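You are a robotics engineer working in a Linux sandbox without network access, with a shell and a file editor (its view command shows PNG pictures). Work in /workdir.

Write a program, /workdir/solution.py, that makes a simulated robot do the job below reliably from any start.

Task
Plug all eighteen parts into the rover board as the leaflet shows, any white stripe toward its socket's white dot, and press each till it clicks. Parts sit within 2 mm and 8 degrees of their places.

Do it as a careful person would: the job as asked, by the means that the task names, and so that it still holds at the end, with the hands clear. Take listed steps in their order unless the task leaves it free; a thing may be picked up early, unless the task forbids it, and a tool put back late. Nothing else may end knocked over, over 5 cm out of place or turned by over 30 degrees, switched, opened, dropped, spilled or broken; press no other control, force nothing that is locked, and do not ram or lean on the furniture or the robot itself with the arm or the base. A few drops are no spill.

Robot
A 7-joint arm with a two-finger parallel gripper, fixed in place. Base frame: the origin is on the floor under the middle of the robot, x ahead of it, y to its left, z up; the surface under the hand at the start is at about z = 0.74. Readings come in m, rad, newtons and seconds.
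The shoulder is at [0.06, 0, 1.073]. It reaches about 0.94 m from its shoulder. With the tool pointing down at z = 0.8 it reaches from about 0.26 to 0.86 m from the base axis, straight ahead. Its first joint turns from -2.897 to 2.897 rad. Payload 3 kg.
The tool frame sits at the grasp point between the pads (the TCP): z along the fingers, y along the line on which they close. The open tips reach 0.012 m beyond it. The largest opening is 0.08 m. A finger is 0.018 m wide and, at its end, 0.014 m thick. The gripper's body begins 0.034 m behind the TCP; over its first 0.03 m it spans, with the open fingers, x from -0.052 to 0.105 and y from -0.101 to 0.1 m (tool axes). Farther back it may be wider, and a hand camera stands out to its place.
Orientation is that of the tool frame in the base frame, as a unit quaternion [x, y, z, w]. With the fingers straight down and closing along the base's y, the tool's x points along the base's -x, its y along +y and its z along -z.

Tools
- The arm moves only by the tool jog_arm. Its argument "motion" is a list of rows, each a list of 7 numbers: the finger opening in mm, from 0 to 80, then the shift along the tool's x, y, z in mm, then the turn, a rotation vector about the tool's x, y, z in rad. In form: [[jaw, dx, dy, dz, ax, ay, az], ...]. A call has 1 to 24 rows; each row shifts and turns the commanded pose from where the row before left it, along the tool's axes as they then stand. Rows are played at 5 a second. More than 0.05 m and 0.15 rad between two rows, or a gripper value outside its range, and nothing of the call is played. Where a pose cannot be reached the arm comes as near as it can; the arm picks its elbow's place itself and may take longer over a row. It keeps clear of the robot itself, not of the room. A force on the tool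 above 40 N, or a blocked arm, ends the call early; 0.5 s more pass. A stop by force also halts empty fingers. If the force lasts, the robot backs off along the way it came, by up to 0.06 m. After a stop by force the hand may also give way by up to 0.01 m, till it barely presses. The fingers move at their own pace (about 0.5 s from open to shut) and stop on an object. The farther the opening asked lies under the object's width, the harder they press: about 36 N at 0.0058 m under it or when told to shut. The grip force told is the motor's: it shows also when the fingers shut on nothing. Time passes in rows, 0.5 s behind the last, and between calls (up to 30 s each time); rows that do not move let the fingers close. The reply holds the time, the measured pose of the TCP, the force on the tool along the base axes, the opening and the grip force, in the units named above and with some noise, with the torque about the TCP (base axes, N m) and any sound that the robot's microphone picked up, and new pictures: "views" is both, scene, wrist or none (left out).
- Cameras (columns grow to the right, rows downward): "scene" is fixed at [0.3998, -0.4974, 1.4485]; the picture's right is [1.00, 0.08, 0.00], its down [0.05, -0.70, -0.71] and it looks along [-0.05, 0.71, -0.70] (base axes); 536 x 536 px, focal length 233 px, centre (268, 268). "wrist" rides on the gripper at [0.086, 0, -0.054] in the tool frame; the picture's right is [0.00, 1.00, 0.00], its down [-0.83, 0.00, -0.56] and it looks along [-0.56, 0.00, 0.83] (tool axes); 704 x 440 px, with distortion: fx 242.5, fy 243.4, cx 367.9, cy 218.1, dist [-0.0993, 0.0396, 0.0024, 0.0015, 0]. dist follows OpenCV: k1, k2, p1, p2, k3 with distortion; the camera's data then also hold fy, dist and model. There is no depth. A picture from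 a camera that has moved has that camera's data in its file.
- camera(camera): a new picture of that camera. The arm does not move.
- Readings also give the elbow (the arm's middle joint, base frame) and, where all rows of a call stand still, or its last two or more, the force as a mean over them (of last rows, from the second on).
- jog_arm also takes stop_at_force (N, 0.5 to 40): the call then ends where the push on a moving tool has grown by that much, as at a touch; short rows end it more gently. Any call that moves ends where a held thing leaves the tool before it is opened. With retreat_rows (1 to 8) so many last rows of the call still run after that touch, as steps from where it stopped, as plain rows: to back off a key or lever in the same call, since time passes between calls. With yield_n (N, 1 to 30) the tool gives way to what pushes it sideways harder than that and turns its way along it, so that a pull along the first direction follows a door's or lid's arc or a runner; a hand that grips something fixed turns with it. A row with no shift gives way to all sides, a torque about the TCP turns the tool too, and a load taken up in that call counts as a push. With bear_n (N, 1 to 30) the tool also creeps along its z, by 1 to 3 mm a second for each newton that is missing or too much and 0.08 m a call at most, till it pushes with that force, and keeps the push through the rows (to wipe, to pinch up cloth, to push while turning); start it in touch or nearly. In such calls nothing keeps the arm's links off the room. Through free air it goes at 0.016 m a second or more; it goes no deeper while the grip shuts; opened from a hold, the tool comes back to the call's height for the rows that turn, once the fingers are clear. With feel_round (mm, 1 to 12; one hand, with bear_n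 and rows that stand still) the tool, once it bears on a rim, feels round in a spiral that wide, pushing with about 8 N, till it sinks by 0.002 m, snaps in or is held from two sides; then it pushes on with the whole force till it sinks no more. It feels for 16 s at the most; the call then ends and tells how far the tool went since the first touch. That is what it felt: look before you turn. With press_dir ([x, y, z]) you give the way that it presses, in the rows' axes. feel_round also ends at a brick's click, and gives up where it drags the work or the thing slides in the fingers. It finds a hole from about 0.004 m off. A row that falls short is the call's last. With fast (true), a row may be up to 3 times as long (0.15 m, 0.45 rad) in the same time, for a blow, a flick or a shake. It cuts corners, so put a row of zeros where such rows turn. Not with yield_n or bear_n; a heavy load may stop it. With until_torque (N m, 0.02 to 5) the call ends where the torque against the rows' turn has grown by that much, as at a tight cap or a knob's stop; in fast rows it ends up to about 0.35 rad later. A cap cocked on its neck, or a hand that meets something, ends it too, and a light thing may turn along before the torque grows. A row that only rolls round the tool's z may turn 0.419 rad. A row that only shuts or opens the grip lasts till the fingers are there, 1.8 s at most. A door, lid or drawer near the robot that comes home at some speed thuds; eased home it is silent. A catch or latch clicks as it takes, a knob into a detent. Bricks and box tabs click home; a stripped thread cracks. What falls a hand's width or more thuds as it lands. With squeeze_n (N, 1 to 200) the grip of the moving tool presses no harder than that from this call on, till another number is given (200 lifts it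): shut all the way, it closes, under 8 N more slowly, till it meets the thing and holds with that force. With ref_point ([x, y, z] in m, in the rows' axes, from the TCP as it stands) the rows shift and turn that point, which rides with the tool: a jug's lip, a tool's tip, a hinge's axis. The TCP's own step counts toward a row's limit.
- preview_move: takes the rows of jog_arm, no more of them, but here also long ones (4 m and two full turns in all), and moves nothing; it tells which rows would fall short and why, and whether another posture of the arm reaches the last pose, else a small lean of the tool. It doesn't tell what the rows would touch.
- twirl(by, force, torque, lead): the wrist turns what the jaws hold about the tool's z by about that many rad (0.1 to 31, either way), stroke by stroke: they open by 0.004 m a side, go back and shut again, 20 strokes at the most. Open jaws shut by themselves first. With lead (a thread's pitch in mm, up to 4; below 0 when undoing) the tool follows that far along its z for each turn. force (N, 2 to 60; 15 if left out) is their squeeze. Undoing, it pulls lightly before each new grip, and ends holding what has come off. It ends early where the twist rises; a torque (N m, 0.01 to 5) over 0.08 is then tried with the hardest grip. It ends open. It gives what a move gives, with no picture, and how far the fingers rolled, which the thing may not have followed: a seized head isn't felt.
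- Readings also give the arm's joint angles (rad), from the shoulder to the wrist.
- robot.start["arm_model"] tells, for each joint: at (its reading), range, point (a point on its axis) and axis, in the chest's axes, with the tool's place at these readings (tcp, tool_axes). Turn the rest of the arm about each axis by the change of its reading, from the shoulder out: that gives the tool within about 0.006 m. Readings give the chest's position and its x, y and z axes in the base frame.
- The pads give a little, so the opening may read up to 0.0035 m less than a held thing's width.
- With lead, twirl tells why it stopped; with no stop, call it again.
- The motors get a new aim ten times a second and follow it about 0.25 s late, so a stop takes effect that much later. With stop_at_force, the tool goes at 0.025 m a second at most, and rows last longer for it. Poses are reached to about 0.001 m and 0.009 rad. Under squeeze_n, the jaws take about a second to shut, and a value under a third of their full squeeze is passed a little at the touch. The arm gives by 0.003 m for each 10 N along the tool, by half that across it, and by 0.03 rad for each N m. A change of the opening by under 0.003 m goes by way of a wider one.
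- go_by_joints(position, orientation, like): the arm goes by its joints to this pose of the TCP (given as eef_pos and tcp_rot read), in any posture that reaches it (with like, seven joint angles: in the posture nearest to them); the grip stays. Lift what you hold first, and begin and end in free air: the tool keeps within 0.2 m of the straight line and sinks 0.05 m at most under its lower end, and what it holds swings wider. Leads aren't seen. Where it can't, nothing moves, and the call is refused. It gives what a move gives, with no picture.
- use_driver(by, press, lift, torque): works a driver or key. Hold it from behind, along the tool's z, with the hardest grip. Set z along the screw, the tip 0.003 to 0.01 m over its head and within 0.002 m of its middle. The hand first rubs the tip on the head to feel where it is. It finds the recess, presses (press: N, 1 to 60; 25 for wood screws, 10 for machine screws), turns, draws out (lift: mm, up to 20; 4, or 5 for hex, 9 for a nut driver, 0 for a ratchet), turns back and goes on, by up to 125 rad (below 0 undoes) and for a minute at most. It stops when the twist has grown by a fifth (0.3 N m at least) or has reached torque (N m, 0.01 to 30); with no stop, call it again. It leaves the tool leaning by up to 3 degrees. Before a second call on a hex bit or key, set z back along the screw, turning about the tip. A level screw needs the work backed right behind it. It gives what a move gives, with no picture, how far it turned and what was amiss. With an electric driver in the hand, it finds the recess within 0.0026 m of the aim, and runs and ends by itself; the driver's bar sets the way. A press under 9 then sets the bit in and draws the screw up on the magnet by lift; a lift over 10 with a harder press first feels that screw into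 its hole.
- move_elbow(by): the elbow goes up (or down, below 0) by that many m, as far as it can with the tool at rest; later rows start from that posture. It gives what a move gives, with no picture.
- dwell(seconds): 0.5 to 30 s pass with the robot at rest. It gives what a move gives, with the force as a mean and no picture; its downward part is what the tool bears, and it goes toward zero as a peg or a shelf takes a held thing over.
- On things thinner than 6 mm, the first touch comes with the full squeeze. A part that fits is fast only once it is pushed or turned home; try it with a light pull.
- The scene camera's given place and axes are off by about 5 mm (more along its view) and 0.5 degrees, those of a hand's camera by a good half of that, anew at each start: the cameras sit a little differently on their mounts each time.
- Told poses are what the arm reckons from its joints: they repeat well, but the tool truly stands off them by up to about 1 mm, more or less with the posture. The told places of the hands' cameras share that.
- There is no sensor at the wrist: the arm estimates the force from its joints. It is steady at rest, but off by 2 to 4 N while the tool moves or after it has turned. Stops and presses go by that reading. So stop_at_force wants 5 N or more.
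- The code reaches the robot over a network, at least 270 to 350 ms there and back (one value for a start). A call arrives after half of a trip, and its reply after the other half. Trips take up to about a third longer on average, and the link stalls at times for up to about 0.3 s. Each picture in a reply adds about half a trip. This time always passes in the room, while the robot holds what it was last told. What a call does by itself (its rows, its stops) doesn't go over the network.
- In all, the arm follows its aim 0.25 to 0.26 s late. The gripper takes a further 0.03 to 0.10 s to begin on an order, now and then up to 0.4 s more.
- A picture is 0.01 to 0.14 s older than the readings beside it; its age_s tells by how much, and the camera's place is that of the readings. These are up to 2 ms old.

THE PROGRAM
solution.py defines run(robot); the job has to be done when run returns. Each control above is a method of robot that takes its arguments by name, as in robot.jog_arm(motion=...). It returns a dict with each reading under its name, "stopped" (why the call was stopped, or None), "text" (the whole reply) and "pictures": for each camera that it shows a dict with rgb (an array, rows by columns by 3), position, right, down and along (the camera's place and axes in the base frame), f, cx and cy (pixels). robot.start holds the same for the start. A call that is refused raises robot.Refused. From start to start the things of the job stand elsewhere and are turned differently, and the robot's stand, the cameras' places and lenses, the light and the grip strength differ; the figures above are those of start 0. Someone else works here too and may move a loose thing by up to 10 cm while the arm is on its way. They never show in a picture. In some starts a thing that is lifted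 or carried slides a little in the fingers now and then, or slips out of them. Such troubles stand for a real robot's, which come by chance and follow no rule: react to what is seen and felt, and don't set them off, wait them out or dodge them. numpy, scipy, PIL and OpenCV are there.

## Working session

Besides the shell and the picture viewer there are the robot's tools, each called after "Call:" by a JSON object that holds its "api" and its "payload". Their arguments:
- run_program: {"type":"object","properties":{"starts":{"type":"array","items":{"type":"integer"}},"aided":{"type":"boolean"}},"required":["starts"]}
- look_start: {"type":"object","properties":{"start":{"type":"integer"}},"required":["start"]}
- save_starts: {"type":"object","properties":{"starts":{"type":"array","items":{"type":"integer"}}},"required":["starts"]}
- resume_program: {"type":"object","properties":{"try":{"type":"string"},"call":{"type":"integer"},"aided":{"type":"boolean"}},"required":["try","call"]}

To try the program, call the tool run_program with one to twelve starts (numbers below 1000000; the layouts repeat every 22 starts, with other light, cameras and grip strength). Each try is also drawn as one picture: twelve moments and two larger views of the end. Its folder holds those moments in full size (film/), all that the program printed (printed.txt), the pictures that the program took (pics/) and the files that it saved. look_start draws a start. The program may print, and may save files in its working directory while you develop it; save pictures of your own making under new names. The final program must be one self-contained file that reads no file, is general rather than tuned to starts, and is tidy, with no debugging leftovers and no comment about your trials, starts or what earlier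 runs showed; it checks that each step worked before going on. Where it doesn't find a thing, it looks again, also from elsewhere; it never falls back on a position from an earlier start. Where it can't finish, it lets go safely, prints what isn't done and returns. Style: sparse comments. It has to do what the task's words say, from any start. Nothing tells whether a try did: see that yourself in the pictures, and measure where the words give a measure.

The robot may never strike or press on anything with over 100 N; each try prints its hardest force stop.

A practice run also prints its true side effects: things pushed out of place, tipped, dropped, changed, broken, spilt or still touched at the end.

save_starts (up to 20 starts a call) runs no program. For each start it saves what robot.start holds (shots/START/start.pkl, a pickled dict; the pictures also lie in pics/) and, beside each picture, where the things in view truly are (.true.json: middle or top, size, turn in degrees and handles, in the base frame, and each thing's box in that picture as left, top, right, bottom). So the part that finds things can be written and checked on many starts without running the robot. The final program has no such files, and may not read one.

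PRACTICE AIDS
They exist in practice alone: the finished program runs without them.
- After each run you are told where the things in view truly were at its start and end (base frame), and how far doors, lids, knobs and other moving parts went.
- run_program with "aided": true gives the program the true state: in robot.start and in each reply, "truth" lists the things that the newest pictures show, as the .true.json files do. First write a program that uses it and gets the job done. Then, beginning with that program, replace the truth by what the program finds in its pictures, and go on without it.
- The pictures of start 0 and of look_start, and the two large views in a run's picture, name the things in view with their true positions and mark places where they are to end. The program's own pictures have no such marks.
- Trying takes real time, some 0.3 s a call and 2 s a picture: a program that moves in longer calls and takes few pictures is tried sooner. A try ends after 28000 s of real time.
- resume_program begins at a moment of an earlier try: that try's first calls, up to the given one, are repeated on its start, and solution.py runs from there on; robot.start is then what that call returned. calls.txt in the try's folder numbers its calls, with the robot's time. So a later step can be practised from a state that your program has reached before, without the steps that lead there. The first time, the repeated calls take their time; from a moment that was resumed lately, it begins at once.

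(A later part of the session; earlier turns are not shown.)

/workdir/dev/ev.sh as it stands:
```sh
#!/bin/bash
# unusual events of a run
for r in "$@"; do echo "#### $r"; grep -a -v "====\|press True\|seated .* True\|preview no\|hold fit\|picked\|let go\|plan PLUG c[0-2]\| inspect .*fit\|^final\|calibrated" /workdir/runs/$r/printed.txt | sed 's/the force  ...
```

```bash
cd /workdir/dev; ls; wc -l ../src/*.py src/*.py 2>/dev/null; W=150 ./ev.sh 026_start18 026_start28 026_start50 | head -120
```

```text
a_tmp.py
build.py
cal.pkl
cal0.pkl
calib0.py
calib1.py
cam.py
crops.py
ed.py
ev.sh
fitboard.py
fitparts.py
fitparts2.py
fk.py
load.py
mont.py
plan.sh
ref.pkl
t_bench.py
t_board.py
t_cal.py
t_drop.py
t_hold.py
t_hold2.py
t_hull.py
t_ins.py
t_ins2.py
t_mem.py
t_mosaic.py
t_plan.py
t_plan2.py
t_r2.py
t_rank.py
t_rec.py
t_ref.py
t_rough.py
t_show.py
t_survey.py
t_view.py
t_x.py
trace.py
v.py
x_collect.py
x_depth.py
x_edge.py
x_fill.py
x_go.py
x_insert.py
x_probe.py
x_wedge.py
xlib.py
   79 ../src/00_head.py
   83 ../src/10_shape.py
   89 ../src/20_models.py
  158 ../src/30_fit.py
  198 ../src/35_recognise.py
  124 ../src/40_arm.py
   94 ../src/50_board.py
  240 ../src/60_bench.py
  243 ../src/70_plan.py
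  512 ../src/80_job.py
 1820 total
#### 026_start18
[30 90s r754] survey 18 holder [  -2. -185.    7.] [   5. -294.] [-384. -120.] [ 47.5 107.3] buzzer [ 122. -283.   10.] tilt 176 fit 0.76; gyro [ 216.
[177 427s r944]  plan move c2.8 axx slant 15 pick 15c goal 15c lv1 hold 0.80 -> [-238.  -95.   10.] tilt 0 
[339 759s r1101]  plan move c3.8 axx slant 30 pick 31 goal 30 lv1 hold 0.61 -> [203.   7.  12.] tilt 0 
[436 967s r1234]  plan move c5.0 axx slant 70 pick 19c goal 70 lv0 hold 0.56 -> [ 89. -71.  33.] tilt 0 
[471 1063s r1276]    ! row 16: the held thing left the tool; the command ['stopped in row 16: the held thing left the tool; the commanded pose is now 
DRIVE 4: the arm was stopped on its way
[480 1085s r1299]  inspect [21. -0. 32.] NOTHING 7
[496 1131s r1400] survey 8 holder [  -2. -185.    7.] [   5. -294.] [-384. -120.] [ 47.5 107.3] buzzer [ 122. -283.   10.] tilt 176 fit 0.76; gyro [ 2
[500 1173s r1428]  plan move c23.8 axy slant 160 pick 21c goal 70 lv1 hold 0.27 -> [107. -71.  32.] tilt 90 
[524 1238s r1465]  plan move c3.6 axy slant 35 pick 49 goal 35c lv1 hold 0.46 -> [215.  -2.  12.] tilt 0 
K2: no way to grip it
K2: no way to grip it
K2: no way to grip it
[631 1479s r1612]  GO BY JOINTS [0.714, 0.682, 0.459, 1.691, -0.131, 0.545, -0.572]
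K2: no way to grip it
K2: no way to grip it
K2: no way to grip it
[651 1525s r1644]  GO BY JOINTS [1.152, 0.609, -0.014, 1.737, 0.126, 0.456, -0.23]
K2: no way to grip it
K2: no way to grip it
K2: no way to grip it
K2: no way to grip it
[677 1585s r1684]  GO BY JOINTS [0.899, 0.642, 0.248, 1.677, 0.141, 0.576, -0.824]
K2: no way to grip it
[685 1603s r1697]  GO BY JOINTS [0.97, 0.627, 0.175, 1.705, 0.148, 0.522, -0.651]
K2: no way to grip it
K2: no way to grip it
K2: no way to grip it
[705 1649s r1727]  GO BY JOINTS [1.136, 0.606, 0.005, 1.745, 0.094, 0.443, -0.199]
[711 1667s r1754]  plan move c9.5 axy slant 130 pick 52 goal 40c lv1 hold 0.18 -> [-118. -176.   15.] tilt 90 
[735 1733s r1783]  plan move c4.5 axy slant 85 pick 9 goal 5 lv1 hold 0.60 -> [-202.  -41.    8.] tilt 90 
[760 1792s r1810]  plan PLUG c3.0 axy slant 45 pick 49 goal 45c lv1 hold 0.59 -> [105. -50.  33.] tilt 0 
[841 1972s r1890]  holder rise 2.0
K2: no way to grip it
K2: no way to grip it
[950 2228s r2036]  GO BY JOINTS [0.74, 0.674, 0.431, 1.695, -0.127, 0.532, -0.525]
K2: no way to grip it
[958 2246s r2048]  GO BY JOINTS [0.979, 0.62, 0.166, 1.717, 0.133, 0.501, -0.606]
K2: no way to grip it
K2: no way to grip it
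K2: no way to grip it
K2: no way to grip it
K2: no way to grip it
K2: no way to grip it
K2: no way to grip it
K2: no way to grip it
[1008 2364s r2129]  GO BY JOINTS [1.129, 0.609, 0.009, 1.737, 0.101, 0.454, -0.225]
K2: no way to grip it
K2: no way to grip it
K2: no way to grip it
K2: no way to grip it
[1040 2455s r2184]  GO BY JOINTS [0.953, 0.625, 0.195, 1.712, 0.113, 0.504, -0.588]
K2: no way to grip it
[1048 2473s r2194]  GO BY JOINTS [0.901, 0.649, 0.244, 1.662, 0.175, 0.602, -0.935]
K2: no way to grip it
K2: no way to grip it
K2: no way to grip it
K2: no way to grip it
[1074 2533s r2228]  GO BY JOINTS [1.178, 0.606, -0.042, 1.744, 0.126, 0.443, -0.202]
K2: no way to grip it
K2: no way to grip it
[1088 2565s r2248]  GO BY JOINTS [0.941, 0.63, 0.208, 1.703, 0.133, 0.525, -0.681]
K2: no way to grip it
K2: no way to grip it
K2: no way to grip it
[1108 2610s r2273]  GO BY JOINTS [0.99, 0.621, 0.155, 1.71, 0.152, 0.511, -0.614]
K2: no way to grip it
[1116 2628s r2282]  GO BY JOINTS [1.124, 0.606, 0.016, 1.742, 0.103, 0.447, -0.244]
K2: no way to grip it
[1124 2646s r2291]  GO BY JOINTS [0.888, 0.649, 0.26, 1.665, 0.15, 0.595, -0.873]
K2: no way to grip it
[1132 2664s r2301]  GO BY JOINTS [0.88, 0.654, 0.267, 1.655, 0.161, 0.618, -0.949]
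[1141 2699s r2321] end rss 268 cpu 453
not done: K2
#### 026_start28
[30 89s r762] survey 18 holder [  -3. -185.    7.] [   5. -292.] [-384. -108.] [ 32.7 150.8] terminal plug [ -79. -217.   13.] tilt 89 fit 0.83; motor
[69 202s r831]  plan PLUG c3.8 axy slant 55 pick 35c goal 55 lv1 hold 0.45 -> [105.  61.  33.] tilt 0 
[105 283s r877]  plan PLUG c3.2 axx slant 25 pick 64 goal 25c lv1 hold 0.35 -> [85. 34. 33.] tilt 0 
[241 571s r1028]  plan move c4.5 axx slant 60 pick 31c goal 55 lv1 hold 0.57 -> [ 224. -131.   17.] tilt 5 
[339 791s r1139]  plan move c1.3 axy slant 10 pick 9c goal 10c lv1 hold 0.59 -> [-211. -185.   19.] tilt 0 
[434 997s r1262]  plan move c9.4 axx slant 100 pick 11c goal 10 lv1 hold 0.36 -> [110. -29.  30.] tilt 90 
[456 1058s r1307]  plan move c6.0 axx slant 50 pick 41c goal 50 lv1 hold 0.21 -> [203. -65.  12.] tilt 0 
[618 1432s r1523]  press False 7.3/0 6.3/-0 5.6/3 5.5/5 5.4/9 5.4/8 5.3/10 5.2/11 5.2/14 5.2/14 5.2/16 5.3/9 5.4/6 5.5/2 xy [-1.   1.1]
[651 1501s r1577]  holder rise 2.0
[681 1564s r1637]  inspect [-124. -189.   15.] NOTHING 3
[757 1737s r1740]  plan move c3.4 axx slant 50 pick 32c goal 50 lv1 hold 0.70 -> [245. -77.  11.] tilt 0 
[822 1888s r1806] end rss 284 cpu 291
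all eighteen parts are plugged in
#### 026_start50
[30 89s r777] survey 18 holder [  -3. -185.    7.] [   5. -294.] [-384. -120.] [ 32.7 150.8] terminal plug [ -79. -217.   13.] tilt 89 fit 0.76; motor
[66 199s r836]  plan PLUG c3.8 axy slant 55 pick 35c goal 55 lv1 hold 0.46 -> [105.  61.  33.] tilt 0 
[104 284s r885]  plan PLUG c3.4 axx slant 25 pick 64 goal 25c lv1 hold 0.32 -> [85. 34. 33.] tilt 0 
[250 590s r1053]  plan move c5.0 axx slant 60 pick 31c goal 60 lv1 hold 0.37 -> [110. -68.  32.] tilt 0 
[352 822s r1178]  plan move c1.2 axy slant 5 pick 5c goal 5c lv1 hold 0.59 -> [-166. -191.   19.] tilt 0 
[447 1030s r1296]  plan move c9.4 axx slant 95 pick 16 goal 5c lv1 hold 0.66 -> [-214. -266.    8.] tilt 90 
[471 1097s r1342]  plan move c3.6 axx slant 35 pick 55 goal 35c lv1 hold 0.46 -> [ -34. -188.   19.] tilt 0 
[580 1360s r1491]    ! row 22: the held thing left the tool; the command ['stopped in row 22: the held thing left the tool; the commanded pose is now 
K2: the arm was stopped on its way
[588 1378s r1532]  inspect [-113.  -96.   10.] NOTHING 6
[593 1421s r1573]  plan move c8.6 axx slant 75 pick 15c goal 70 lv1 hold 0.63 -> [-238. -263.   12.] tilt 5 
[620 1497s r1623]  plan move c4.3 axx slant 50 pick 40 goal 50c lv1 hold 0.52 -> [116. -65.  33.] tilt 0 
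[795 1889s r1816]  press False 7.5/0 7.3/2 7.0/4 7.0/7 6.3/9 6.3/9 6.2/11 6.0/13 6.0/13 5.6/14 5.1/15 4.0/17 4.0/17 3.5/18 2.8/21 2.7/21 2.5/20 2.4/22
[849 2003s r1874]  plan move c3.4 axx slant 50 pick 32c goal 50 lv1 hold 0.70 -> [254. -68.  11.] tilt 0 
[909 2153s r1944] end rss 284 cpu 334
all eighteen parts are plugged in
```

```bash
cd /workdir; cat src/00_head.py src/40_arm.py src/70_plan.py
```

```text
"""Plug the eighteen parts into the rover board. Lengths are in mm, poses are 4 x 4 matrices."""
import collections
import contextlib
import functools
import itertools

import cv2
import numpy as np
from scipy import ndimage
from scipy.optimize import least_squares
from scipy.spatial import ConvexHull
from scipy.spatial.transform import Rotation

cv2.setNumThreads(1)
EX, EY, EZ = np.eye(3)
DEG = np.pi / 180


# ---------------------------------------------------------------- geometry

def rot(vector):
    return cv2.Rodrigues(np.asarray(vector, float))[0]


def rotvec(R):
    return Rotation.from_matrix(R[:3, :3]).as_rotvec()


def pose(R=np.eye(3), p=(0, 0, 0)):
    T = np.eye(4)
    T[:3, :3], T[:3, 3] = R, p
    return T


def inv(T):
    return pose(T[:3, :3].T, -T[:3, 3] @ T[:3, :3])


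def apply(T, points):
    return np.asarray(points) @ T[:3, :3].T + T[:3, 3]


def shifted(T, by):
    return pose(T[:3, :3], T[:3, 3] + by)


def twist(x):
    return pose(rot(x[3:]), x[:3])


def untwist(T):
    return np.r_[T[:3, 3], rotvec(T)]


def norm(v):
    return np.linalg.norm(v, axis=-1)


def unit(v):
    return v / np.maximum(norm(v), 1e-9)[..., None]


def angle(a, b):
    return np.arccos(np.clip(np.sum(unit(a) * unit(b), -1), -1, 1))


def ramp(x, zero, one):
    return np.clip((x - zero) / (one - zero), 0, 1)


def facing(direction):
    """Axes whose z is the given direction."""
    z = unit(np.asarray(direction, float))
    x = unit(np.cross(z, EZ if abs(z[2]) < 0.999 else EY))
    return np.c_[x, np.cross(z, x), z]


def blur(image, sigma):
    return cv2.GaussianBlur(image, (0, 0), sigma).reshape(image.shape)
# ---------------------------------------------------------------- the arm

SHOULDER = np.array([60.0, 0.0, 1073.0])


def pointing_down(heading, pitch=0.0):
    """Tool axes with the camera looking toward `heading`; a positive pitch lowers the camera."""
    return rot(EZ * heading) @ np.diag([-1.0, 1, -1]) @ rot(-EY * pitch)


def wrist_turn(T):
    """The bearing of the wrist, and the tool's heading from it as the last joint sees it."""
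    x, z = T[..., :3, 0], T[..., :3, 2]
    level = x + x[..., 2:] / (1.000001 - z[..., 2:]) * (z - EZ)
    wrist = T[..., :3, 3] - 207 * z - SHOULDER
    bearing = np.arctan2(wrist[..., 1], wrist[..., 0])
    return bearing, (np.arctan2(-level[..., 1], -level[..., 0]) - bearing + 0.75 * np.pi) % (2 * np.pi) - 0.75 * np.pi


def attitude(T):
    """The tool's lean, as a rotation vector, and its heading."""
    return unit(np.cross(-EZ, T[:3, 2])) * angle(-EZ, T[:3, 2]), sum(wrist_turn(T))


def strain(T):
    """0 for tool poses that the arm takes with ease, 1 and more for those that it can't."""
    z = T[..., :3, 2]
    d = T[..., :3, 3] - 207 * z - SHOULDER
    along = np.sum(d * z, -1)
    d = d - 88 * unit(d - along[..., None] * z)
    stretch, (bearing, turn) = np.clip(norm(d), 100, 900), wrist_turn(T)
    forearm = np.arcsin(d[..., 2] / stretch) - np.arccos(np.minimum((47600 + stretch ** 2) / (785.6 * stretch), 1)) - 0.21
    outward = z[..., 0] * np.cos(bearing) + z[..., 1] * np.sin(bearing)
    bend, sideways = forearm - np.arctan2(z[..., 2], outward), z[..., 1] * np.cos(bearing) - z[..., 0] * np.sin(bearing)
    last = np.maximum(abs(turn - 0.785), abs(turn - 0.785 + 0.55 * np.arctan2(sideways, np.maximum(bend, 0) + 0.25)))
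    return np.max([(stretch - 690) / 22, (300 - stretch) / 50, (last - 2.35) / 0.38, (0.15 - bend - 0.3 * abs(sideways)) / 0.65, 0 * turn], 0)


def upright(T):
    return pose(pointing_down(attitude(T)[1]), T[:3, 3])


def between(A, B, step=45.0, turn=0.13):
    """Poses from A (left out) to B, turning the way that the last joint allows."""
    (lean0, heading0), (lean1, heading1) = attitude(A), attitude(B)
    swing = np.hypot(1.1 * norm(lean1 - lean0), heading1 - heading0)
    count = int(max(1, np.ceil(norm(B[:3, 3] - A[:3, 3]) / step), np.ceil(swing / turn)))
    return [pose(rot(lean0 + f * (lean1 - lean0)) @ pointing_down(heading0 + f * (heading1 - heading0)),
                 A[:3, 3] + f * (B[:3, 3] - A[:3, 3])) for f in np.arange(1, count + 1) / count]


def looking_at(spot, heading, height, back, pitch=0.0):
    """The tool pose that puts the camera that far above and behind a spot."""
    R = pointing_down(heading, pitch)
    eye = spot + height * EZ - back * np.array([np.cos(heading), np.sin(heading), 0])
    return pose(R, eye - R @ CAMERA[:3, 3])


class Arm:
    def __init__(self, robot):
        self.robot, self.lens, self.picture = robot, Lens(), None
        self.note(robot.start)
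        self.jaw, self.aim = min(self.opening, 80.0), self.T

    def note(self, reading):
        self.reading = reading
        self.T = pose(Rotation.from_quat(reading["tcp_rot"]).as_matrix(), np.array(reading["eef_pos"]) * 1000)
        self.opening = reading["width"] * 1000
        self.force = np.array(reading.get("mean force", reading["ft_force"]))
        if "wrist" in reading["pictures"]:
            self.picture = Picture(reading, self.lens)

    def play(self, poses, jaw=None, look=False, **options):
        """Aim at the poses, one a row. False if the arm was stopped or fell short."""
        self.jaw = self.jaw if jaw is None else float(np.clip(jaw, 0, 80))
        while poses:
            now, poses = poses[:24], poses[24:]
            rows = [[self.jaw, *map(float, untwist(inv(a) @ b))] for a, b in zip([self.aim] + now, now)]
            self.note(self.robot.jog_arm(motion=rows, views="wrist" if look and not poses else "none", **options))
            failed = self.reading["stopped"] or "out of reach" in self.reading["text"]
            self.aim = self.T if failed or "bear_n" in options or "yield_n" in options else now[-1]
            if failed:
                return False
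        return True

    def move(self, *stops, step=45.0, **options):
        poses = []
        for stop in stops:
            poses += between(poses[-1] if poses else self.aim, stop, step) + [stop]
        return self.play(poses + [stops[-1]], **options)

    def wait(self, rows=3, **options):
        return self.play([self.aim] * rows, **options)

    def creep(self, goal, rows=2, **options):
        """Shift the aim by what the tool lacks to the goal, since it sticks a little."""
        lack = goal[:3, 3] - self.T[:3, 3]
        return self.play([pose(goal[:3, :3], self.aim[:3, 3] + lack * (0.7, 0.7, 0.9))] * rows, **options)

    def settle(self):
        """Rows add up small errors; at rest in free air, the tool shows where the aim really is."""
        self.aim = self.aim @ twist(0.7 * untwist(inv(self.aim) @ self.T))

    @property
    def is_twisted(self):
        return abs(self.reading["joint angles"][4]) > 2.2 or self.reading["joint angles"][5] < -0.3

    def go_by_joints(self, T):
        bearing, turn = wrist_turn(T)
        self.note(self.robot.go_by_joints(position=list(T[:3, 3] / 1000), orientation=list(Rotation.from_matrix(T[:3, :3]).as_quat()),
                                          like=[float(bearing), 0.4, 0.0, 1.9, 0.0, 0.7, float(-turn)]))
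        self.aim = self.T

    def can_follow(self, stops):
        poses = [self.aim]
        for stop in stops:
            poses += between(poses[-1], stop, 400, 1.0)
        for count in (len(poses), len(poses) // 2):
            try:
                rows = [[self.jaw, *map(float, untwist(inv(a) @ b))] for a, b in zip(poses, poses[1:count])]
                return "every row is in reach" in self.robot.preview_move(motion=rows[:24])["text"]
            except self.robot.Refused:
                continue
        return True
# ---------------------------------------------------------------- planning grips and moves

TIP = 12.2


def skin(section, half_width, spacing, taper=0.0):
    """Points on a solid with that outline in the tool's x-z plane, narrower by that share at its ends."""
    section = np.array(section, float)
    rim = np.concatenate([np.linspace(a, b, int(norm(b - a) / spacing) + 1, endpoint=False) for a, b in zip(section, np.roll(section, -1, 0))])
    inside = [p for p in grid_points(section.min(0), section.max(0), 1.5 * spacing).reshape(-1, 2)
              if cv2.pointPolygonTest(section.astype(np.float32), tuple(p), False) > 0]
    ys = np.linspace(-half_width, half_width, int(2 * half_width / spacing) + 2)
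    points = [(x, y, z) for y in ys for x, z in rim] + [(x, y, z) for y in ys[[0, -1]] for x, z in inside]
    return np.array([(x * (1 - taper * (y / half_width) ** 2), y, z) for x, y, z in points])


BODY = np.concatenate([skin([(-22, -34), (22, -34), (32, -45), (32, -110), (-32, -110), (-32, -45)], 101, 11, 0.35),
                       skin([(-32, -34), (-45, -34), (-52, -45.7), (-52, -110), (-32, -110)], 45, 11),
                       skin([(32, -55), (70, -55), (97, -49.5), (105, -61), (105, -85), (32, -115)], 28, 11),
                       [(r * np.cos(a), r * np.sin(a), z) for z, r in ((-120, 48), (-140, 55), (-165, 62), (-200, 70), (-260, 70))
                        for a in np.arange(24) * np.pi / 12]])
HULL = BODY[ConvexHull(BODY).vertices]
# a finger: x, z, the share of its thickness, and that thickness
FINGER = np.array([(x * (1 + (TIP - z) / 280), z, share, 14 + max(4 - z, 0) * 0.34) for z in (TIP, 8, 4, -1, -7, -14, -22, -32)
                   for x in np.linspace(-9, 9, 5) for share in np.linspace(0, 1, 5) if z == TIP or abs(x) == 9 or share == 1])


class Space:
    """The room for the hand above the bench's height map."""

    def __init__(self, bench, without=None):
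        self.bench, self.top = bench, bench.heights(without)
        self.frame = shifted(inv(bench.plane(0)), (*(0.5 - MAP[0]), 0))
        self.maps = np.array([cv2.dilate(self.top, disc(margin)) for margin in (1, 3, 5)])

    def over(self, P, level):
        """Heights of points (poses, xyz, points) in the map's frame over the map widened by 1, 3 or 5 mm."""
        rows, columns = self.top.shape
        cells = np.clip(P[:, 1], 0, rows - 1).astype(np.int32) * columns + np.clip(P[:, 0], 0, columns - 1).astype(np.int32)
        return P[:, 2] - self.maps.take(cells + np.reshape(level, (-1, 1)) * self.top.size)

    def placed(self, T, points):
        T = (self.frame @ T).astype(np.float32)
        return T[:, :3, :3] @ points.T.astype(np.float32) + T[:, :3, 3:]

    def finger_room(self, T, width, gap=0.0, level=0):
        """How far the fingers, from that width out to a gap on each side, could sink."""
        across = np.reshape(width, (-1, 1)) / 2 + FINGER[:, 2] * (FINGER[:, 3] + np.reshape(gap, (-1, 1)))
        middle = self.placed(T, np.c_[FINGER[:, 0], 0 * FINGER[:, 0], FINGER[:, 1]])
        out = ((self.frame @ T)[:, :3, 1:2] * across[:, None]).astype(np.float32)
        return np.minimum(self.over(middle + out, level), self.over(middle - out, level)).min(1) - 0.7

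    def body_room(self, T):
        return self.over(self.placed(T, BODY), 2).min(1) - 2.0

    def wall_gap(self, T):
        """How far the hand keeps from the wall at the table's side."""
        return 8 - self.bench.beyond(self.placed(T, HULL)[:, :2].transpose(0, 2, 1) + MAP[0])[1].max(1)

    def room(self, T, width, load=None):
        room = np.minimum(self.finger_room(T, width, 0, 2), self.body_room(T))
        return room if load is None else np.minimum(room, self.over(self.placed(T, load), 2).min(1))


class Grips:
    """Tool poses G in a part's frame, each with the width held, the gap at each finger and the margin kept."""

    def __init__(self, kind, G, width, gap, level, cost):
        self.kind, self.G, self.width, self.gap, self.level, self.cost = kind, G, width, gap, level, cost

    def __getitem__(self, chosen):
        return type(self)(self.kind, *(column[chosen] for column in (self.G, self.width, self.gap, self.level, self.cost)))

    @property
    def slant(self):
        return np.arccos(np.clip(-self.G[..., 2, 2], -1, 1))

    def hold(self):
        """The share of the gripped faces that the pads cover, and how far off the part's axis they do."""
        lo, hi = self.kind.body
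        a, f = (v.ravel() for v in np.meshgrid(np.linspace(-0.47, 0.47, 15), np.linspace(0.06, 0.94, 8)))
        side = abs(np.cross(self.G[:, :3, 1], EZ))
        length, bottom = side @ (hi - lo), abs(self.G[:, :2, 1]) @ self.kind.faces_from
        a, z = a * length[:, None], hi[2] + f * (bottom - hi[2])[:, None]
        P = (a[..., None] * side[:, None] + z[..., None] * EZ - self.G[:, None, :3, 3]) @ self.G[:, :3, :3]
        inside = ramp(abs(P[..., 0]), 9.3, 8.3) * ramp(P[..., 2], TIP + 0.3, TIP - 0.7) * (P[..., 2] > -8)
        return inside.mean(1) * np.maximum(length / 18, 1), abs(np.sum(a * inside, 1)) / (inside.sum(1) + 1e-6)

    def fitted(self, space, P, weight=1.0, opened=True, most_strain=1.0):
        """The grips that work with the part at P, each raised as far as it must be."""
        T = P @ self.G
        grips = self[(T[:, 2, 2] < -0.27) & (abs(T[:, 2, 1]) < 0.6) & (strain(T) < most_strain)]
        up = P[2, :3] - (grips.G[:, :3, 1] @ P[2, :3])[:, None] * grips.G[:, :3, 1]
        lift = -space.finger_room(P @ grips.G, grips.width, grips.gap if opened else 2.6, grips.level)
        grips, lift, up = grips[lift < 11], lift[lift < 11], up[lift < 11]
        lift = np.maximum(np.maximum(lift, 0), -space.body_room(P @ grips.G))
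        grips.G[:, :3, 3] += lift[:, None] * up / (up @ P[2, :3])[:, None]
        T = P @ grips.G
        grips.cost += weight * (angle(T[:, :3, 2], -EZ) / (45 * DEG)) ** 2 + 3 * T[:, 2, 1] ** 2 + 1.5 * strain(T) ** 2 + 0.06 * lift
        grips.cost += 1.5 * ramp(space.wall_gap(T), 20, 5)
        grips = grips[lift < 11]
        return grips[grips.hold()[0] > 0.1]

    def avoiding(self, part):
        """With a higher cost for grips like those that have failed on the part."""
        grips, T = self[np.arange(len(self.G))], part.T @ self.G
        for failed in part.failed_grips:
            grips.cost += (abs(T[:, :3, 1] @ failed[:3, 1]) > 0.9) * (1.5 + 2.5 * (T[:, :3, 2] @ failed[:3, 2] > 0.97))
        return grips

    def ranked(self, space, P):
        """With the quality of the hold counted in, the best first; they must still be free at P."""
        grips = self[space.finger_room(P @ self.G, self.width, self.gap, self.level) > -0.3]
        share, off_axis = grips.hold()
        grips.cost += 4 * ramp(share, 0.5, 0.05) ** 2 + 0.15 * off_axis
        return grips[np.argsort(grips.cost)]


class Pinches(Grips):
    """Grips on whatever the jaws meet, good only for getting a part out of a tight place."""

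    def hold(self):
        depth = TIP - ((self.kind.shape.points - self.G[:, None, :3, 3]) @ self.G[:, :3, 2:])[..., 0].min(1)
        return ramp(depth, 2, 10), 0 * depth


def all_pinches(part):
    points, rows = part.kind.shape.points @ part.T[:3, :3].T, []
    for heading, pitch in itertools.product(np.arange(36) * 10 * DEG, (0, -0.45, 0.45)):
        R = pointing_down(heading, pitch)
        lo, hi = (points @ R).min(0), (points @ R).max(0)
        for side, level in ((0, 1), (0, 0), (-4, 0), (4, 0), (-8, 0), (8, 0)):
            at = part.at + R @ ((lo[0] + hi[0]) / 2 + side, (lo[1] + hi[1]) / 2, min(hi[2], lo[2] + 15) - TIP)
            rows.append((inv(part.T) @ pose(R, at), (hi - lo)[1], 2 + 1.6 * level, level, 5.7 + 0.25 * (hi - lo)[1] + 0.4 * abs(side) - 0.7 * level))
    return Pinches(part.kind, *map(np.array, zip(*rows)))


@functools.cache
def all_grips(kind):
    rows, anchor = [], (13.2 - kind.height / 2) * EZ
    for closing, slant, side, level in itertools.product((EY, -EY, EX, -EX), np.arange(-180, 180, 5), (0, -4.5, 4.5), (0, 1)):
        R = rot(closing * slant * DEG) @ np.c_[np.cross(closing, -EZ), closing, -EZ]
        rows.append((pose(R, anchor - R @ (side, 0, 9.3)), abs(closing) @ kind.size, 2.6 + 2.4 * level, level,
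                     0.4 * abs(closing[int(kind.size[1] < 10)]) + 0.06 * abs(side) + 0.7 * (1 - level)))
    return Grips(kind, *map(np.array, zip(*rows)))


Move = collections.namedtuple("Move", "cost grip start goal final")


def resting_places(space, part, rng):
    """Poses in which to set a part down, drawn at random, each with a cost."""
    bench, kind = space.bench, part.kind
    xy, level = grid_points(*MAP, 1.0)[::3, ::3], space.top[::3, ::3]
    uneven = (cv2.dilate(space.top, disc(6)) - cv2.erode(space.top, disc(6)))[::3, ::3]
    inside = -np.max(bench.beyond(xy), 0)
    near_drop = (space.top - cv2.erode(space.top, np.ones((41, 41))))[::3, ::3] > 5
    on_board = abs(level - bench.board[2, 3]) < 1
    firm = on_board | (level < HOLDER_TOP + 2)
    weight = np.where(near_drop, 3 + 9 * on_board, ~on_board) * (firm & (uneven < 0.3) & (inside > 26) & (abs(xy[..., 0] - 30) < 300))
    turned = [(0.0, EX, 90)] + [(0.0, EY, 90)] * int(kind.size[0] < 35 and kind.size[1] > 10)
    upright = [(0.0, EX, 0), (0.0, EX, 0), (0.6, EX, 5), (0.6, EY, 5)]
    lo, hi = kind.shape.lo.min(0), kind.shape.hi.max(0)
    outline = np.array(list(itertools.product(*np.linspace(lo, hi, 3).T)))
    for n, cell in enumerate(rng.choice(weight.size, 5000, p=weight.ravel() / weight.sum())):
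        options = upright if kind.striped and (part.tilt < 40 * DEG or part.tilt < 135 * DEG and n % 3) else turned
        cost, axis, degrees = options[rng.integers(len(options))]
        R = rot(axis * degrees * DEG * rng.choice((-1, 1)))
        if n % 8 == 0 and (part.tilt > 20 * DEG or not kind.striped):
            cost, R = 1.0, part.T[:3, :3]
        R = bench.board[:3, :3] @ rot(EZ * np.pi / 2 * (rng.integers(4) + rng.integers(2) * rng.random())) @ R
        z = level.flat[cell]
        T = pose(R, bench.spot(xy.reshape(-1, 2)[cell], z - (kind.shape.points @ R[2]).min()))
        ground = space.placed(T[None], outline)
        ground[:, 2] = z
        if space.over(ground, 1).min() > -0.3 and space.over(ground, 0).max() < 0.3:
            yield cost + 0.001 * norm(T[:3, 3] - part.at) + 0.6 * on_board.flat[cell] + 4.5 * ramp(inside.flat[cell], 75, 26), T


def tipped(kind, T):
    """Head down and leaning so far that, let go, the part drops flat as in T."""
    R = rot(unit(np.cross(EZ, T[:3, 2])) * 48 * DEG) @ T[:3, :3]
    return pose(R, T[:3, 3] + ((kind.shape.points @ T[2, :3]).min() - (kind.shape.points @ R[2]).min()) * EZ)


def pick_ups(space, part):
    """(pose, grips) for the part as it lies, and as jaws that close level will turn it."""
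    grips = all_grips(part.kind).avoiding(part)
    ways = [(part.T, grips.fitted(space, part.T, 0.6))]
    for k in (0, 1):
        axis = part.T[:3, k]
        if 0.1 < abs(axis[2]) < 0.75:
            level = unit(axis * (1, 1, 0))
            start = pose(rot(unit(np.cross(axis, level)) * angle(axis, level)) @ part.T[:3, :3], part.at)
            some = grips[abs(grips.G[:, k, 1]) > 0.5]
            some.gap += np.maximum(abs(part.kind.shape.points @ (level @ part.T[:3, :3])).max() - some.width / 2, 0)
            some.cost += 0.5 + 6 * abs(axis[2])
            ways.append((start, some.fitted(space, start, 0.6)))
    ways.append((part.T, all_pinches(part).avoiding(part).fitted(space, part.T)))
    return [(start, grips) for start, grips in ways if len(grips.G)]


def distinct(moves, count):
    kept = []
    for move in sorted(moves, key=lambda m: m.cost):
        if len(kept) < count and not any(m.goal is move.goal and norm(rotvec(inv(m.grip.G) @ move.grip.G)) < 0.15 for m in kept):
            kept.append(move)
    return kept


def plan_moves(space, part, socket, rng, aside=False):
    """Ways to take a part to its socket or else to a better place, the best first; or just aside."""
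    kind, sources = part.kind, pick_ups(space, part)
    seats = [space.bench.seat(socket) @ turn for turn in (np.eye(4), HALF_TURN)[:2 - kind.striped]]

    def plugging(grips, seat):
        return grips[grips.slant < (27 if kind.striped else 62) * DEG].fitted(space, seat, 1.5, False)

    ways = [(plugging(grips, seat).ranked(space, start), start, seat) for start, grips in sources for seat in seats
            if type(grips) is Grips and (not kind.striped or part.tilt < 50 * DEG and norm(rotvec(inv(start) @ part.T)) < 20 * DEG)]
    direct = distinct([Move(g.cost[i], g[i], start, seat, True) for g, start, seat in ways for i in range(len(g.G))], 0 if aside else 8)
    yield from (move for move in direct if move.cost < 6)

    at_seats = [plugging(all_grips(kind), seat) for seat in seats]

    def prospect(T):
        costs = np.concatenate([grips.fitted(space, T, 0.6).ranked(space, T).cost for grips in at_seats])
        return costs.min() if len(costs) else 12 + all_grips(kind)[::6].fitted(space, T).slant.min(initial=np.pi) / (6 * DEG)

    moves = []
    for n, (cost, T) in enumerate(resting_places(space, part, rng) if sources else ()):
        if aside and (norm(T[:3, 3] - part.at) < 70 or space.bench.is_on_board(T[:3, 3])):
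            continue
        goal = tipped(kind, T) if kind.size[1] < 10 and part.tilt > 135 * DEG and abs(T[2, 2]) < 0.1 else T
        ways = [(grips.fitted(space, goal, 0.6, most_strain=0.6).ranked(space, start), start) for start, grips in sources
                if type(grips) is Grips or angle(T[2, :3], start[2, :3]) < 6 * DEG]
        ways = [(g.cost[0], g[0], start) for g, start in ways if len(g.G)]
        if ways:
            effort, grip, start = min(ways, key=lambda w: w[0])
            moves.append(Move(1 + cost + effort + prospect(T), grip, start, goal, False))
        if n > 900 or len(moves) > 400 or sum(m.cost < 12 for m in moves) > (10 if n > 200 else 50):
            break
    yield from distinct(moves + [move for move in direct if move.cost >= 6], 25)
```

```bash
cd /workdir; cat src/80_job.py | head -290
```

```text
# ---------------------------------------------------------------- the job

class Trouble(Exception):
    """A step did not work out."""


def at_height(T, z):
    return shifted(T, (z - T[2, 3]) * EZ)


def way_out(T):
    """The steepest direction in which the open fingers can leave what is between them."""
    return unit(EZ - T[2, 1] * T[:3, 1])


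class Job:
    def __init__(self, robot):
        self.arm, self.rng = Arm(robot), np.random.default_rng(0)
        self.bench = self.part = self.held = None

    # ------------------------------------------------------------ getting about

    def load(self, held=None):
        held = self.held if held is None else held
        return None if held is None else apply(held, corners(-self.part.kind.size / 2, self.part.kind.size / 2))

    def route(self, space, start, goal, width, load=None):
        """Stops on a free way: up, across, if need be by the middle of the bench, and down.

        The hand goes by way of upright from one strong lean to another, which keeps the wrist from winding up.
        """
        tips = np.r_[corners((-9, -width / 2 - 14, 0), (9, width / 2 + 14, TIP)), np.zeros((0, 3)) if load is None else load]
        z = max(max(T[2, 3], TABLE + 44 - (tips @ T[2, :3]).min()) for T in (start, goal))
        leans = angle(np.array([start[:3, 2], goal[:3, 2]]), -EZ).max() > 22 * DEG and norm(untwist(inv(start) @ goal) / (60, 60, 60, 0.4, 0.4, 0.4)) > 1
        options = (0, 0), (12, 0), (28, 0), (10, 0.4), (50, 0), (10, 1), (80, 0), (40, 0.4), (40, 1), (120, 1)
        for gap, (lift, detour) in itertools.product((min(25, space.wall_gap(np.array([start, goal])).min() - 4), -9), options):
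            hub = self.bench.spot((0.3 * self.bench.flat(start[:3, 3] + goal[:3, 3])[0], -160), z + lift)
            ends = [at_height(T, z + lift) for T in (start, goal)]
            turns = [shifted(T, detour * (hub - T[:3, 3])) for T in ends]
            stops = [ends[0], turns[0], *(map(upright, turns) if leans else ()), turns[1], ends[1]]
            way = np.array([T for a, b in zip(stops, stops[1:]) for T in [a] + between(a, b, 12, 0.08)])
            if lift >= 40 and detour:
                way = way[norm(way[:, :3, 3] - way[0, :3, 3]) > 15]
            if (space.wall_gap(way).min(initial=99) > gap and strain(way).max(initial=0) < max(1, strain(np.array(ends)).max() + 0.1)
                    and space.room(way, width, load).min(initial=9) > 5):
                return stops + [goal]
        return None

    def travel(self, goal, jaw=None, look=False):
        arm = self.arm
        stops = self.route(Space(self.bench), arm.aim, goal, arm.opening if jaw is None else max(jaw, arm.opening), self.load())
        if stops is None:
            raise Trouble("no free way")
        stops = [b for a, b in zip([arm.aim] + stops, stops) if norm(untwist(inv(a) @ b) * (1, 1, 1, 50, 50, 50)) > 0.5] or [goal]
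        if not arm.move(*stops, jaw=jaw, look=look):
            raise Trouble("the arm was stopped on its way")
        arm.settle()
        return arm.picture

    def lower(self, goal, up, heights=(2.5, 1, 0), force=13):
        """Come down on a goal gently."""
        arm = self.arm
        for attempt in range(2):
            if arm.play(between(arm.aim, shifted(goal, 4.5 * up), 5) + [shifted(goal, 4.5 * up)], stop_at_force=force):
                break
        else:
            raise Trouble("something is in the way")
        if not all(arm.creep(shifted(goal, height * up), stop_at_force=force) for height in heights):
            raise Trouble("something is in the way")

    def rise(self, height, look=False):
        arm = self.arm
        arm.move(shifted(arm.aim, 8 * way_out(arm.T)), shifted(arm.T, height * way_out(arm.T)), step=10, look=look)

    # ------------------------------------------------------------ looking

    def find_board(self):
        arm = self.arm
        for bearing in (None, 0.9, 0.3, -0.3, -0.9, 1.5, -1.5):
            if bearing is not None:
                arm.move(pose(pointing_down(bearing, 0.2), rot(EZ * bearing) @ (480, 0, 1060) + 60 * EX), look=True)
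            board, share = board_outline(arm.picture)
            if share > 0.25:
                arm.move(looking_at(apply(board, (0, -20, 0)), np.arctan2(board[1, 1], board[0, 1]), 260, 110), look=True)
                board, contrast = snap_to_dots(arm.picture, board_outline(arm.picture)[0])
                if contrast > 0.25:
                    return board
        raise Trouble("the board was not found")

    def calibrate(self):
        """Find the board, and learn from it how the camera sits. Returns the pictures taken."""
        arm, board, sightings = self.arm, self.find_board(), []
        self.bench, pictures = Bench(board), [arm.picture]
        heading, space = np.arctan2(board[1, 1], board[0, 1]), Space(self.bench)
        for turn, height, back, pitch in ((-1.4, 160, 60, 0), (-0.7, 200, 20, -0.35), (0, 150, 70, 0), (0, 130, 140, 0.35),
                                          (0.9, 200, 80, 0), (1.6, 160, 60, 0), (2.4, 180, 40, 0)):
            goal = looking_at(apply(board, (0, -25, 0)), heading + turn, height, back, pitch)
            if strain(goal) < 0.9 and space.room(goal[None], 80)[0] > 6 and arm.can_follow([goal]):
                picture = self.travel(goal, look=True)
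                T = snap_to_dots(picture, board)[0] if len(sightings) < 3 else board
                T, information = locate_board(picture, T, (3, 3, 3, 0.01, 0.01, 0.01), (2.5, 1.0))
                sightings.append((picture, inv(picture.T) @ T, information))
                board = calibrate(arm.lens, sightings, board)
                pictures.append(picture)
        fits = [(q, *locate_board(q, board, (1, 1, 1, 0.004, 0.004, 0.004))) for q in pictures[1:]]
        self.bench = Bench(calibrate(arm.lens, [(q, inv(q.T) @ T, information) for q, T, information in fits], board))
        plans = [plan_view(q, self.bench.plane(TABLE), (-300, -90), (300, 60), 4.0) for q in pictures]
        table = np.median(np.concatenate([rgb[valid & (greenness(rgb) == 0)] for rgb, valid, _ in plans]), 0)
        arm.lens.gain = (table.mean() / table).astype(np.float32)
        return pictures

    def survey(self, pictures=(), height=190.0, turn=0.0):
        """Look over the whole bench."""
        bench, pictures = self.bench, list(pictures)
        heading, space = np.arctan2(bench.board[1, 1], bench.board[0, 1]) + turn, Space(bench)
        for row, y in enumerate((-60, -170, -280)):
            for x in np.linspace(310, -250, 5)[::-1 if row % 2 else 1]:
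                for back, pitch in ((0, 0), (50, 0), (90, 0.2), (140, 0.4)):
                    goal = looking_at(bench.spot((x, y), TABLE + 7), heading, height, back, pitch)
                    if strain(goal) < 0.7 and space.room(goal[None], 80)[0] > 10 and space.wall_gap(goal[None])[0] > 15:
                        with contextlib.suppress(Trouble):
                            pictures.append(self.travel(goal, 80, True))
                        break
        if len(pictures) < 6:
            raise Trouble("the bench can't be looked over")
        if bench.leaflet is None:
            bench.find_edges(pictures)
        bench.find_holder(pictures)
        bench.update(pictures)
        bench.disturbed = False

    def views(self, spot, count, stances=((100, 75, 0), (115, 40, 0), (125, 120, 0), (110, 150, 0.35), (170, 170, 0.35))):
        """Close pictures of a spot from different sides."""
        arm, space, pictures = self.arm, Space(self.bench), []
        goals = np.array([looking_at(spot, heading, *stance) for stance in stances for heading in np.arange(24) * 15 * DEG + self.rng.random()])
        goals = goals[(strain(goals) < 0.75) & (space.room(goals, 70) > 8)]
        eyes = (goals @ CAMERA)[:, :3, 3]
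        sight = np.linspace(0.15, 0.7, 12)[:, None, None] * (eyes - spot) + spot
        hidden = space.over(apply(space.frame, sight).transpose(1, 2, 0), 0).min(1) < 0
        cost = (norm(eyes - spot) / 60 + 14 * strain(goals) + 3 * hidden + 0.3 * abs(wrist_turn(goals)[1] - 0.8)
                + 6 * ramp(space.wall_gap(goals), 30, 8))
        for _ in range(3 * count):
            if len(pictures) == count or np.all(cost > 99):
                break
            k = np.argmin(cost + 0.3 * abs(wrist_turn(goals)[1] - wrist_turn(arm.T)[1]))
            cost[k] = 100
            with contextlib.suppress(Trouble):
                pictures.append(self.travel(goals[k], 70, True))
                cost += 6 * ramp(angle(eyes - spot, eyes[k] - spot), 0.75, 0.1)
        if not pictures:
            raise Trouble("there is no view of it")
        return pictures

    def inspect(self, spot):
        """Look closely at a spot; the part that lies there, if any."""
        bench, pictures = self.bench, self.views(spot, 3)
        if bench.is_on_holder(spot, 30):
            bench.fit_holder(pictures, bench.holder)
        bench.update(pictures, spot, 65)
        part = min(bench.loose, key=lambda p: norm(p.at - spot), default=None)
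        if part is None or norm(part.at - spot) > 24 or not any(q in pictures for q in part.pictures):
            bench.update(pictures, spot, 140)
            return None
        if part.kind is KINDS["buzzer"] and part.tilt < 45 * DEG:
            # its row of pins shows only from low down
            pins = apply(part.T, (0, 0, -6))
            with contextlib.suppress(Trouble):
                crops = [Crop(q, pins, 9, 0.3) for q in self.views(pins, 3, ((42, 115, 0.45), (55, 140, 0.45), (70, 160, 0.4)))]
                part.T = min((part.T, part.T @ QUARTER_TURN), key=lambda T: misfit(part.kind.shape, T, crops))
        return part

    def seek(self, kind):
        """A loose part of that kind, freshly seen from close by."""
        bench, surveys = self.bench, 0
        for _ in range(12):
            needed = collections.Counter(KINDS[s.kind] for s in SOCKETS if s not in bench.seated)
            known = collections.Counter(p.kind for p in bench.loose)
            parts = [p for p in bench.loose if p.kind is kind]
            doubtful = [p for p in bench.loose if known[p.kind] > needed[p.kind] and self.rng.random() < 0.5]
            if (parts or doubtful) and not bench.disturbed:
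                old = min(parts or doubtful, key=lambda p: len(p.failed_grips) + p.tilt / 2 - 3 * bench.is_on_board(p.at)
                          + norm(p.at - self.arm.T[:3, 3]) / 400)
                part = self.inspect(old.at)
                if part and part.kind is kind:
                    part.failed_grips = old.failed_grips
                    return part
            elif surveys < 3:
                self.survey(height=(175, 140, 160)[surveys], turn=(0.0, 0.9, -0.7)[surveys])
                surveys += 1
            else:
                break
        return None

    # ------------------------------------------------------------ handling

    def hover(self, part, T):
        """Backed off from a grip till the finger tips are over the part."""
        lowest = (corners((-9, -25, 0), (9, 25, TIP)) @ T[2, :3]).min() + T[2, 3]
        top = apply(part.T, part.kind.shape.points)[:, 2].max()
        return shifted(T, max(top + 14 - lowest, 20) * way_out(T))

    def choose(self, part, socket, aside):
        space = Space(self.bench, part)
        for _ in range(4):
            refused = []
            for move in plan_moves(space, part, socket, self.rng, aside):
                pick, drop = move.start @ move.grip.G, move.goal @ move.grip.G
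                over_pick, over_drop = self.hover(part, pick), shifted(drop, 24 * EZ)
                there = self.route(space, self.arm.aim, over_pick, 70)
                across = there and self.route(space, over_pick, over_drop, move.grip.width)
                if across and self.arm.can_follow(there + [pick] + across + [drop]):
                    return move
                refused.append(pick)
            part.failed_grips += 2 * refused[:1] or [np.zeros((4, 4))]
            if not refused:
                break
        raise Trouble("no way to grip it")

    def pick(self, part, move, doubt):
        arm, kind, grip = self.arm, part.kind, move.grip
        picture = self.travel(self.hover(part, move.start @ grip.G), look=True, jaw=grip.width + 2 * grip.gap)
        seen = polish(kind, part.pictures[-3:] + [picture], part.T, (0.38,))
        if doubt and Part(kind, seen, [Evidence(picture, part.at)]).fit < SURE - 0.1:
            return False
        seen = settled(seen)
        start, part.T = seen @ inv(part.T) @ move.start, seen
        goal = start @ grip.G
        part.failed_grips.append(goal)
        self.lower(goal, way_out(goal))
        if norm(arm.T[:3, 3] - goal[:3, 3]) > 0.5:
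            arm.creep(goal)
        self.part, held = part, inv(arm.T) @ start
        self.bench.loose.remove(part)
        held[1, 3], held[:3, :3] = 0, grip.G[:3, :3].T
        arm.wait(2, jaw=0, squeeze_n=4)
        arm.wait(3, squeeze_n=200)
        if arm.opening < 2.5 or type(grip) is Grips and not -3.5 < arm.opening - grip.width < 2.5:
            raise Trouble("the fingers did not close on it properly")
        self.held, self.width = held, arm.opening
        if self.bench.is_on_holder(part.at):
            self.work_loose()
        self.rise(norm(self.hover(part, goal)[:3, 3] - arm.T[:3, 3]) + 4)
        self.check_hold()
        return True

    def work_loose(self):
        """Lift the part a little. If it is wedged on a pocket and the holder comes along, twist it free."""
        arm, bench, start, middle = self.arm, self.bench, self.arm.aim, self.part.at
        away = unit(min(((middle - apply(bench.holder, at)) * (1, 1, 0) for at, _ in POCKETS), key=norm))
        pivot = pose(p=middle - 7 * away)
        for swing in (0, 15, 20, 25, 25):
            start = shifted(start, 0.12 * swing * away)
            twisted = [shifted(pivot @ pose(rot(EZ * side * swing * DEG)) @ inv(pivot) @ start, 0.7 * EZ) for side in (0, 1, -1, 1, -1, 0) if swing]
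            arm.move(*twisted, shifted(start, 9 * way_out(start)), step=5, look=True)
            self.check_hold()
            if bench.holder_rise(arm.picture, middle) < 3:
                return
            bench.disturbed = True
        arm.move(shifted(start, EZ), step=3, stop_at_force=13)
        self.let_go()
        raise Trouble("it is wedged on the holder")

    def check_hold(self):
        if self.arm.opening < self.width - 2.5:
            raise Trouble("it slipped out")

    def measure_hold(self, proof=0.9):
        """From the newest picture, how the part sits in the fingers now. One view tells little of a turn, so that needs proof."""
        arm, kind, picture = self.arm, self.part.kind, self.arm.picture
        self.check_hold()
        prior = arm.T @ self.held
        view = Evidence(picture, prior[:3, 3])
        slides = np.array([(0, 0, z, 0, a, 0) for z in np.arange(-4, 12.1, 0.5) for a in np.arange(-30, 31, 3) * DEG])
        tries = np.array([arm.T @ pose(rot(s[3:]) @ self.held[:3, :3], self.held[:3, 3] + s[:3]) for s in slides])
        best = tries[np.argmax((1, 12, 0) @ view.rough_scores(kind, tries[:, :3, :3], tries[:, :3, 3], 0.5))]
        crops = [Crop(picture, best[:3, 3], kind.shape.radius + 6, step) for step in (0.6, 0.35)]

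        def fitted(T, centre, play, axes):
            for crop in crops:
                T, _ = refine([(kind.shape, crop)], T, centre, (0.1, 0.2, 1, 0.003, play, 0.003), axes=self.held[:3, :3].T @ axes)
            return misfit(kind.shape, T, crops[1:]), T

        # small errors lie mostly across the fingers, slides along them
        across, along = rot(EY * 67 * DEG), np.eye(3)
        slid, turned = pose(prior[:3, :3], best[:3, 3]), fitted(best, best, 0.03, along)
        fits = [(*fitted(shifted(prior, step * arm.T[:3, :3] @ across[:, 2]), prior, 0.003, across), 1) for step in (0, -1.2, 1.2)]
        if norm(slid[:3, 3] - prior[:3, 3]) > 2.7:
            fits.append((*fitted(slid, slid, 0.003, along), 0.97))
        if norm(rotvec(inv(prior) @ turned[1])) > 5 * DEG:
            fits.append((*turned, proof))
```

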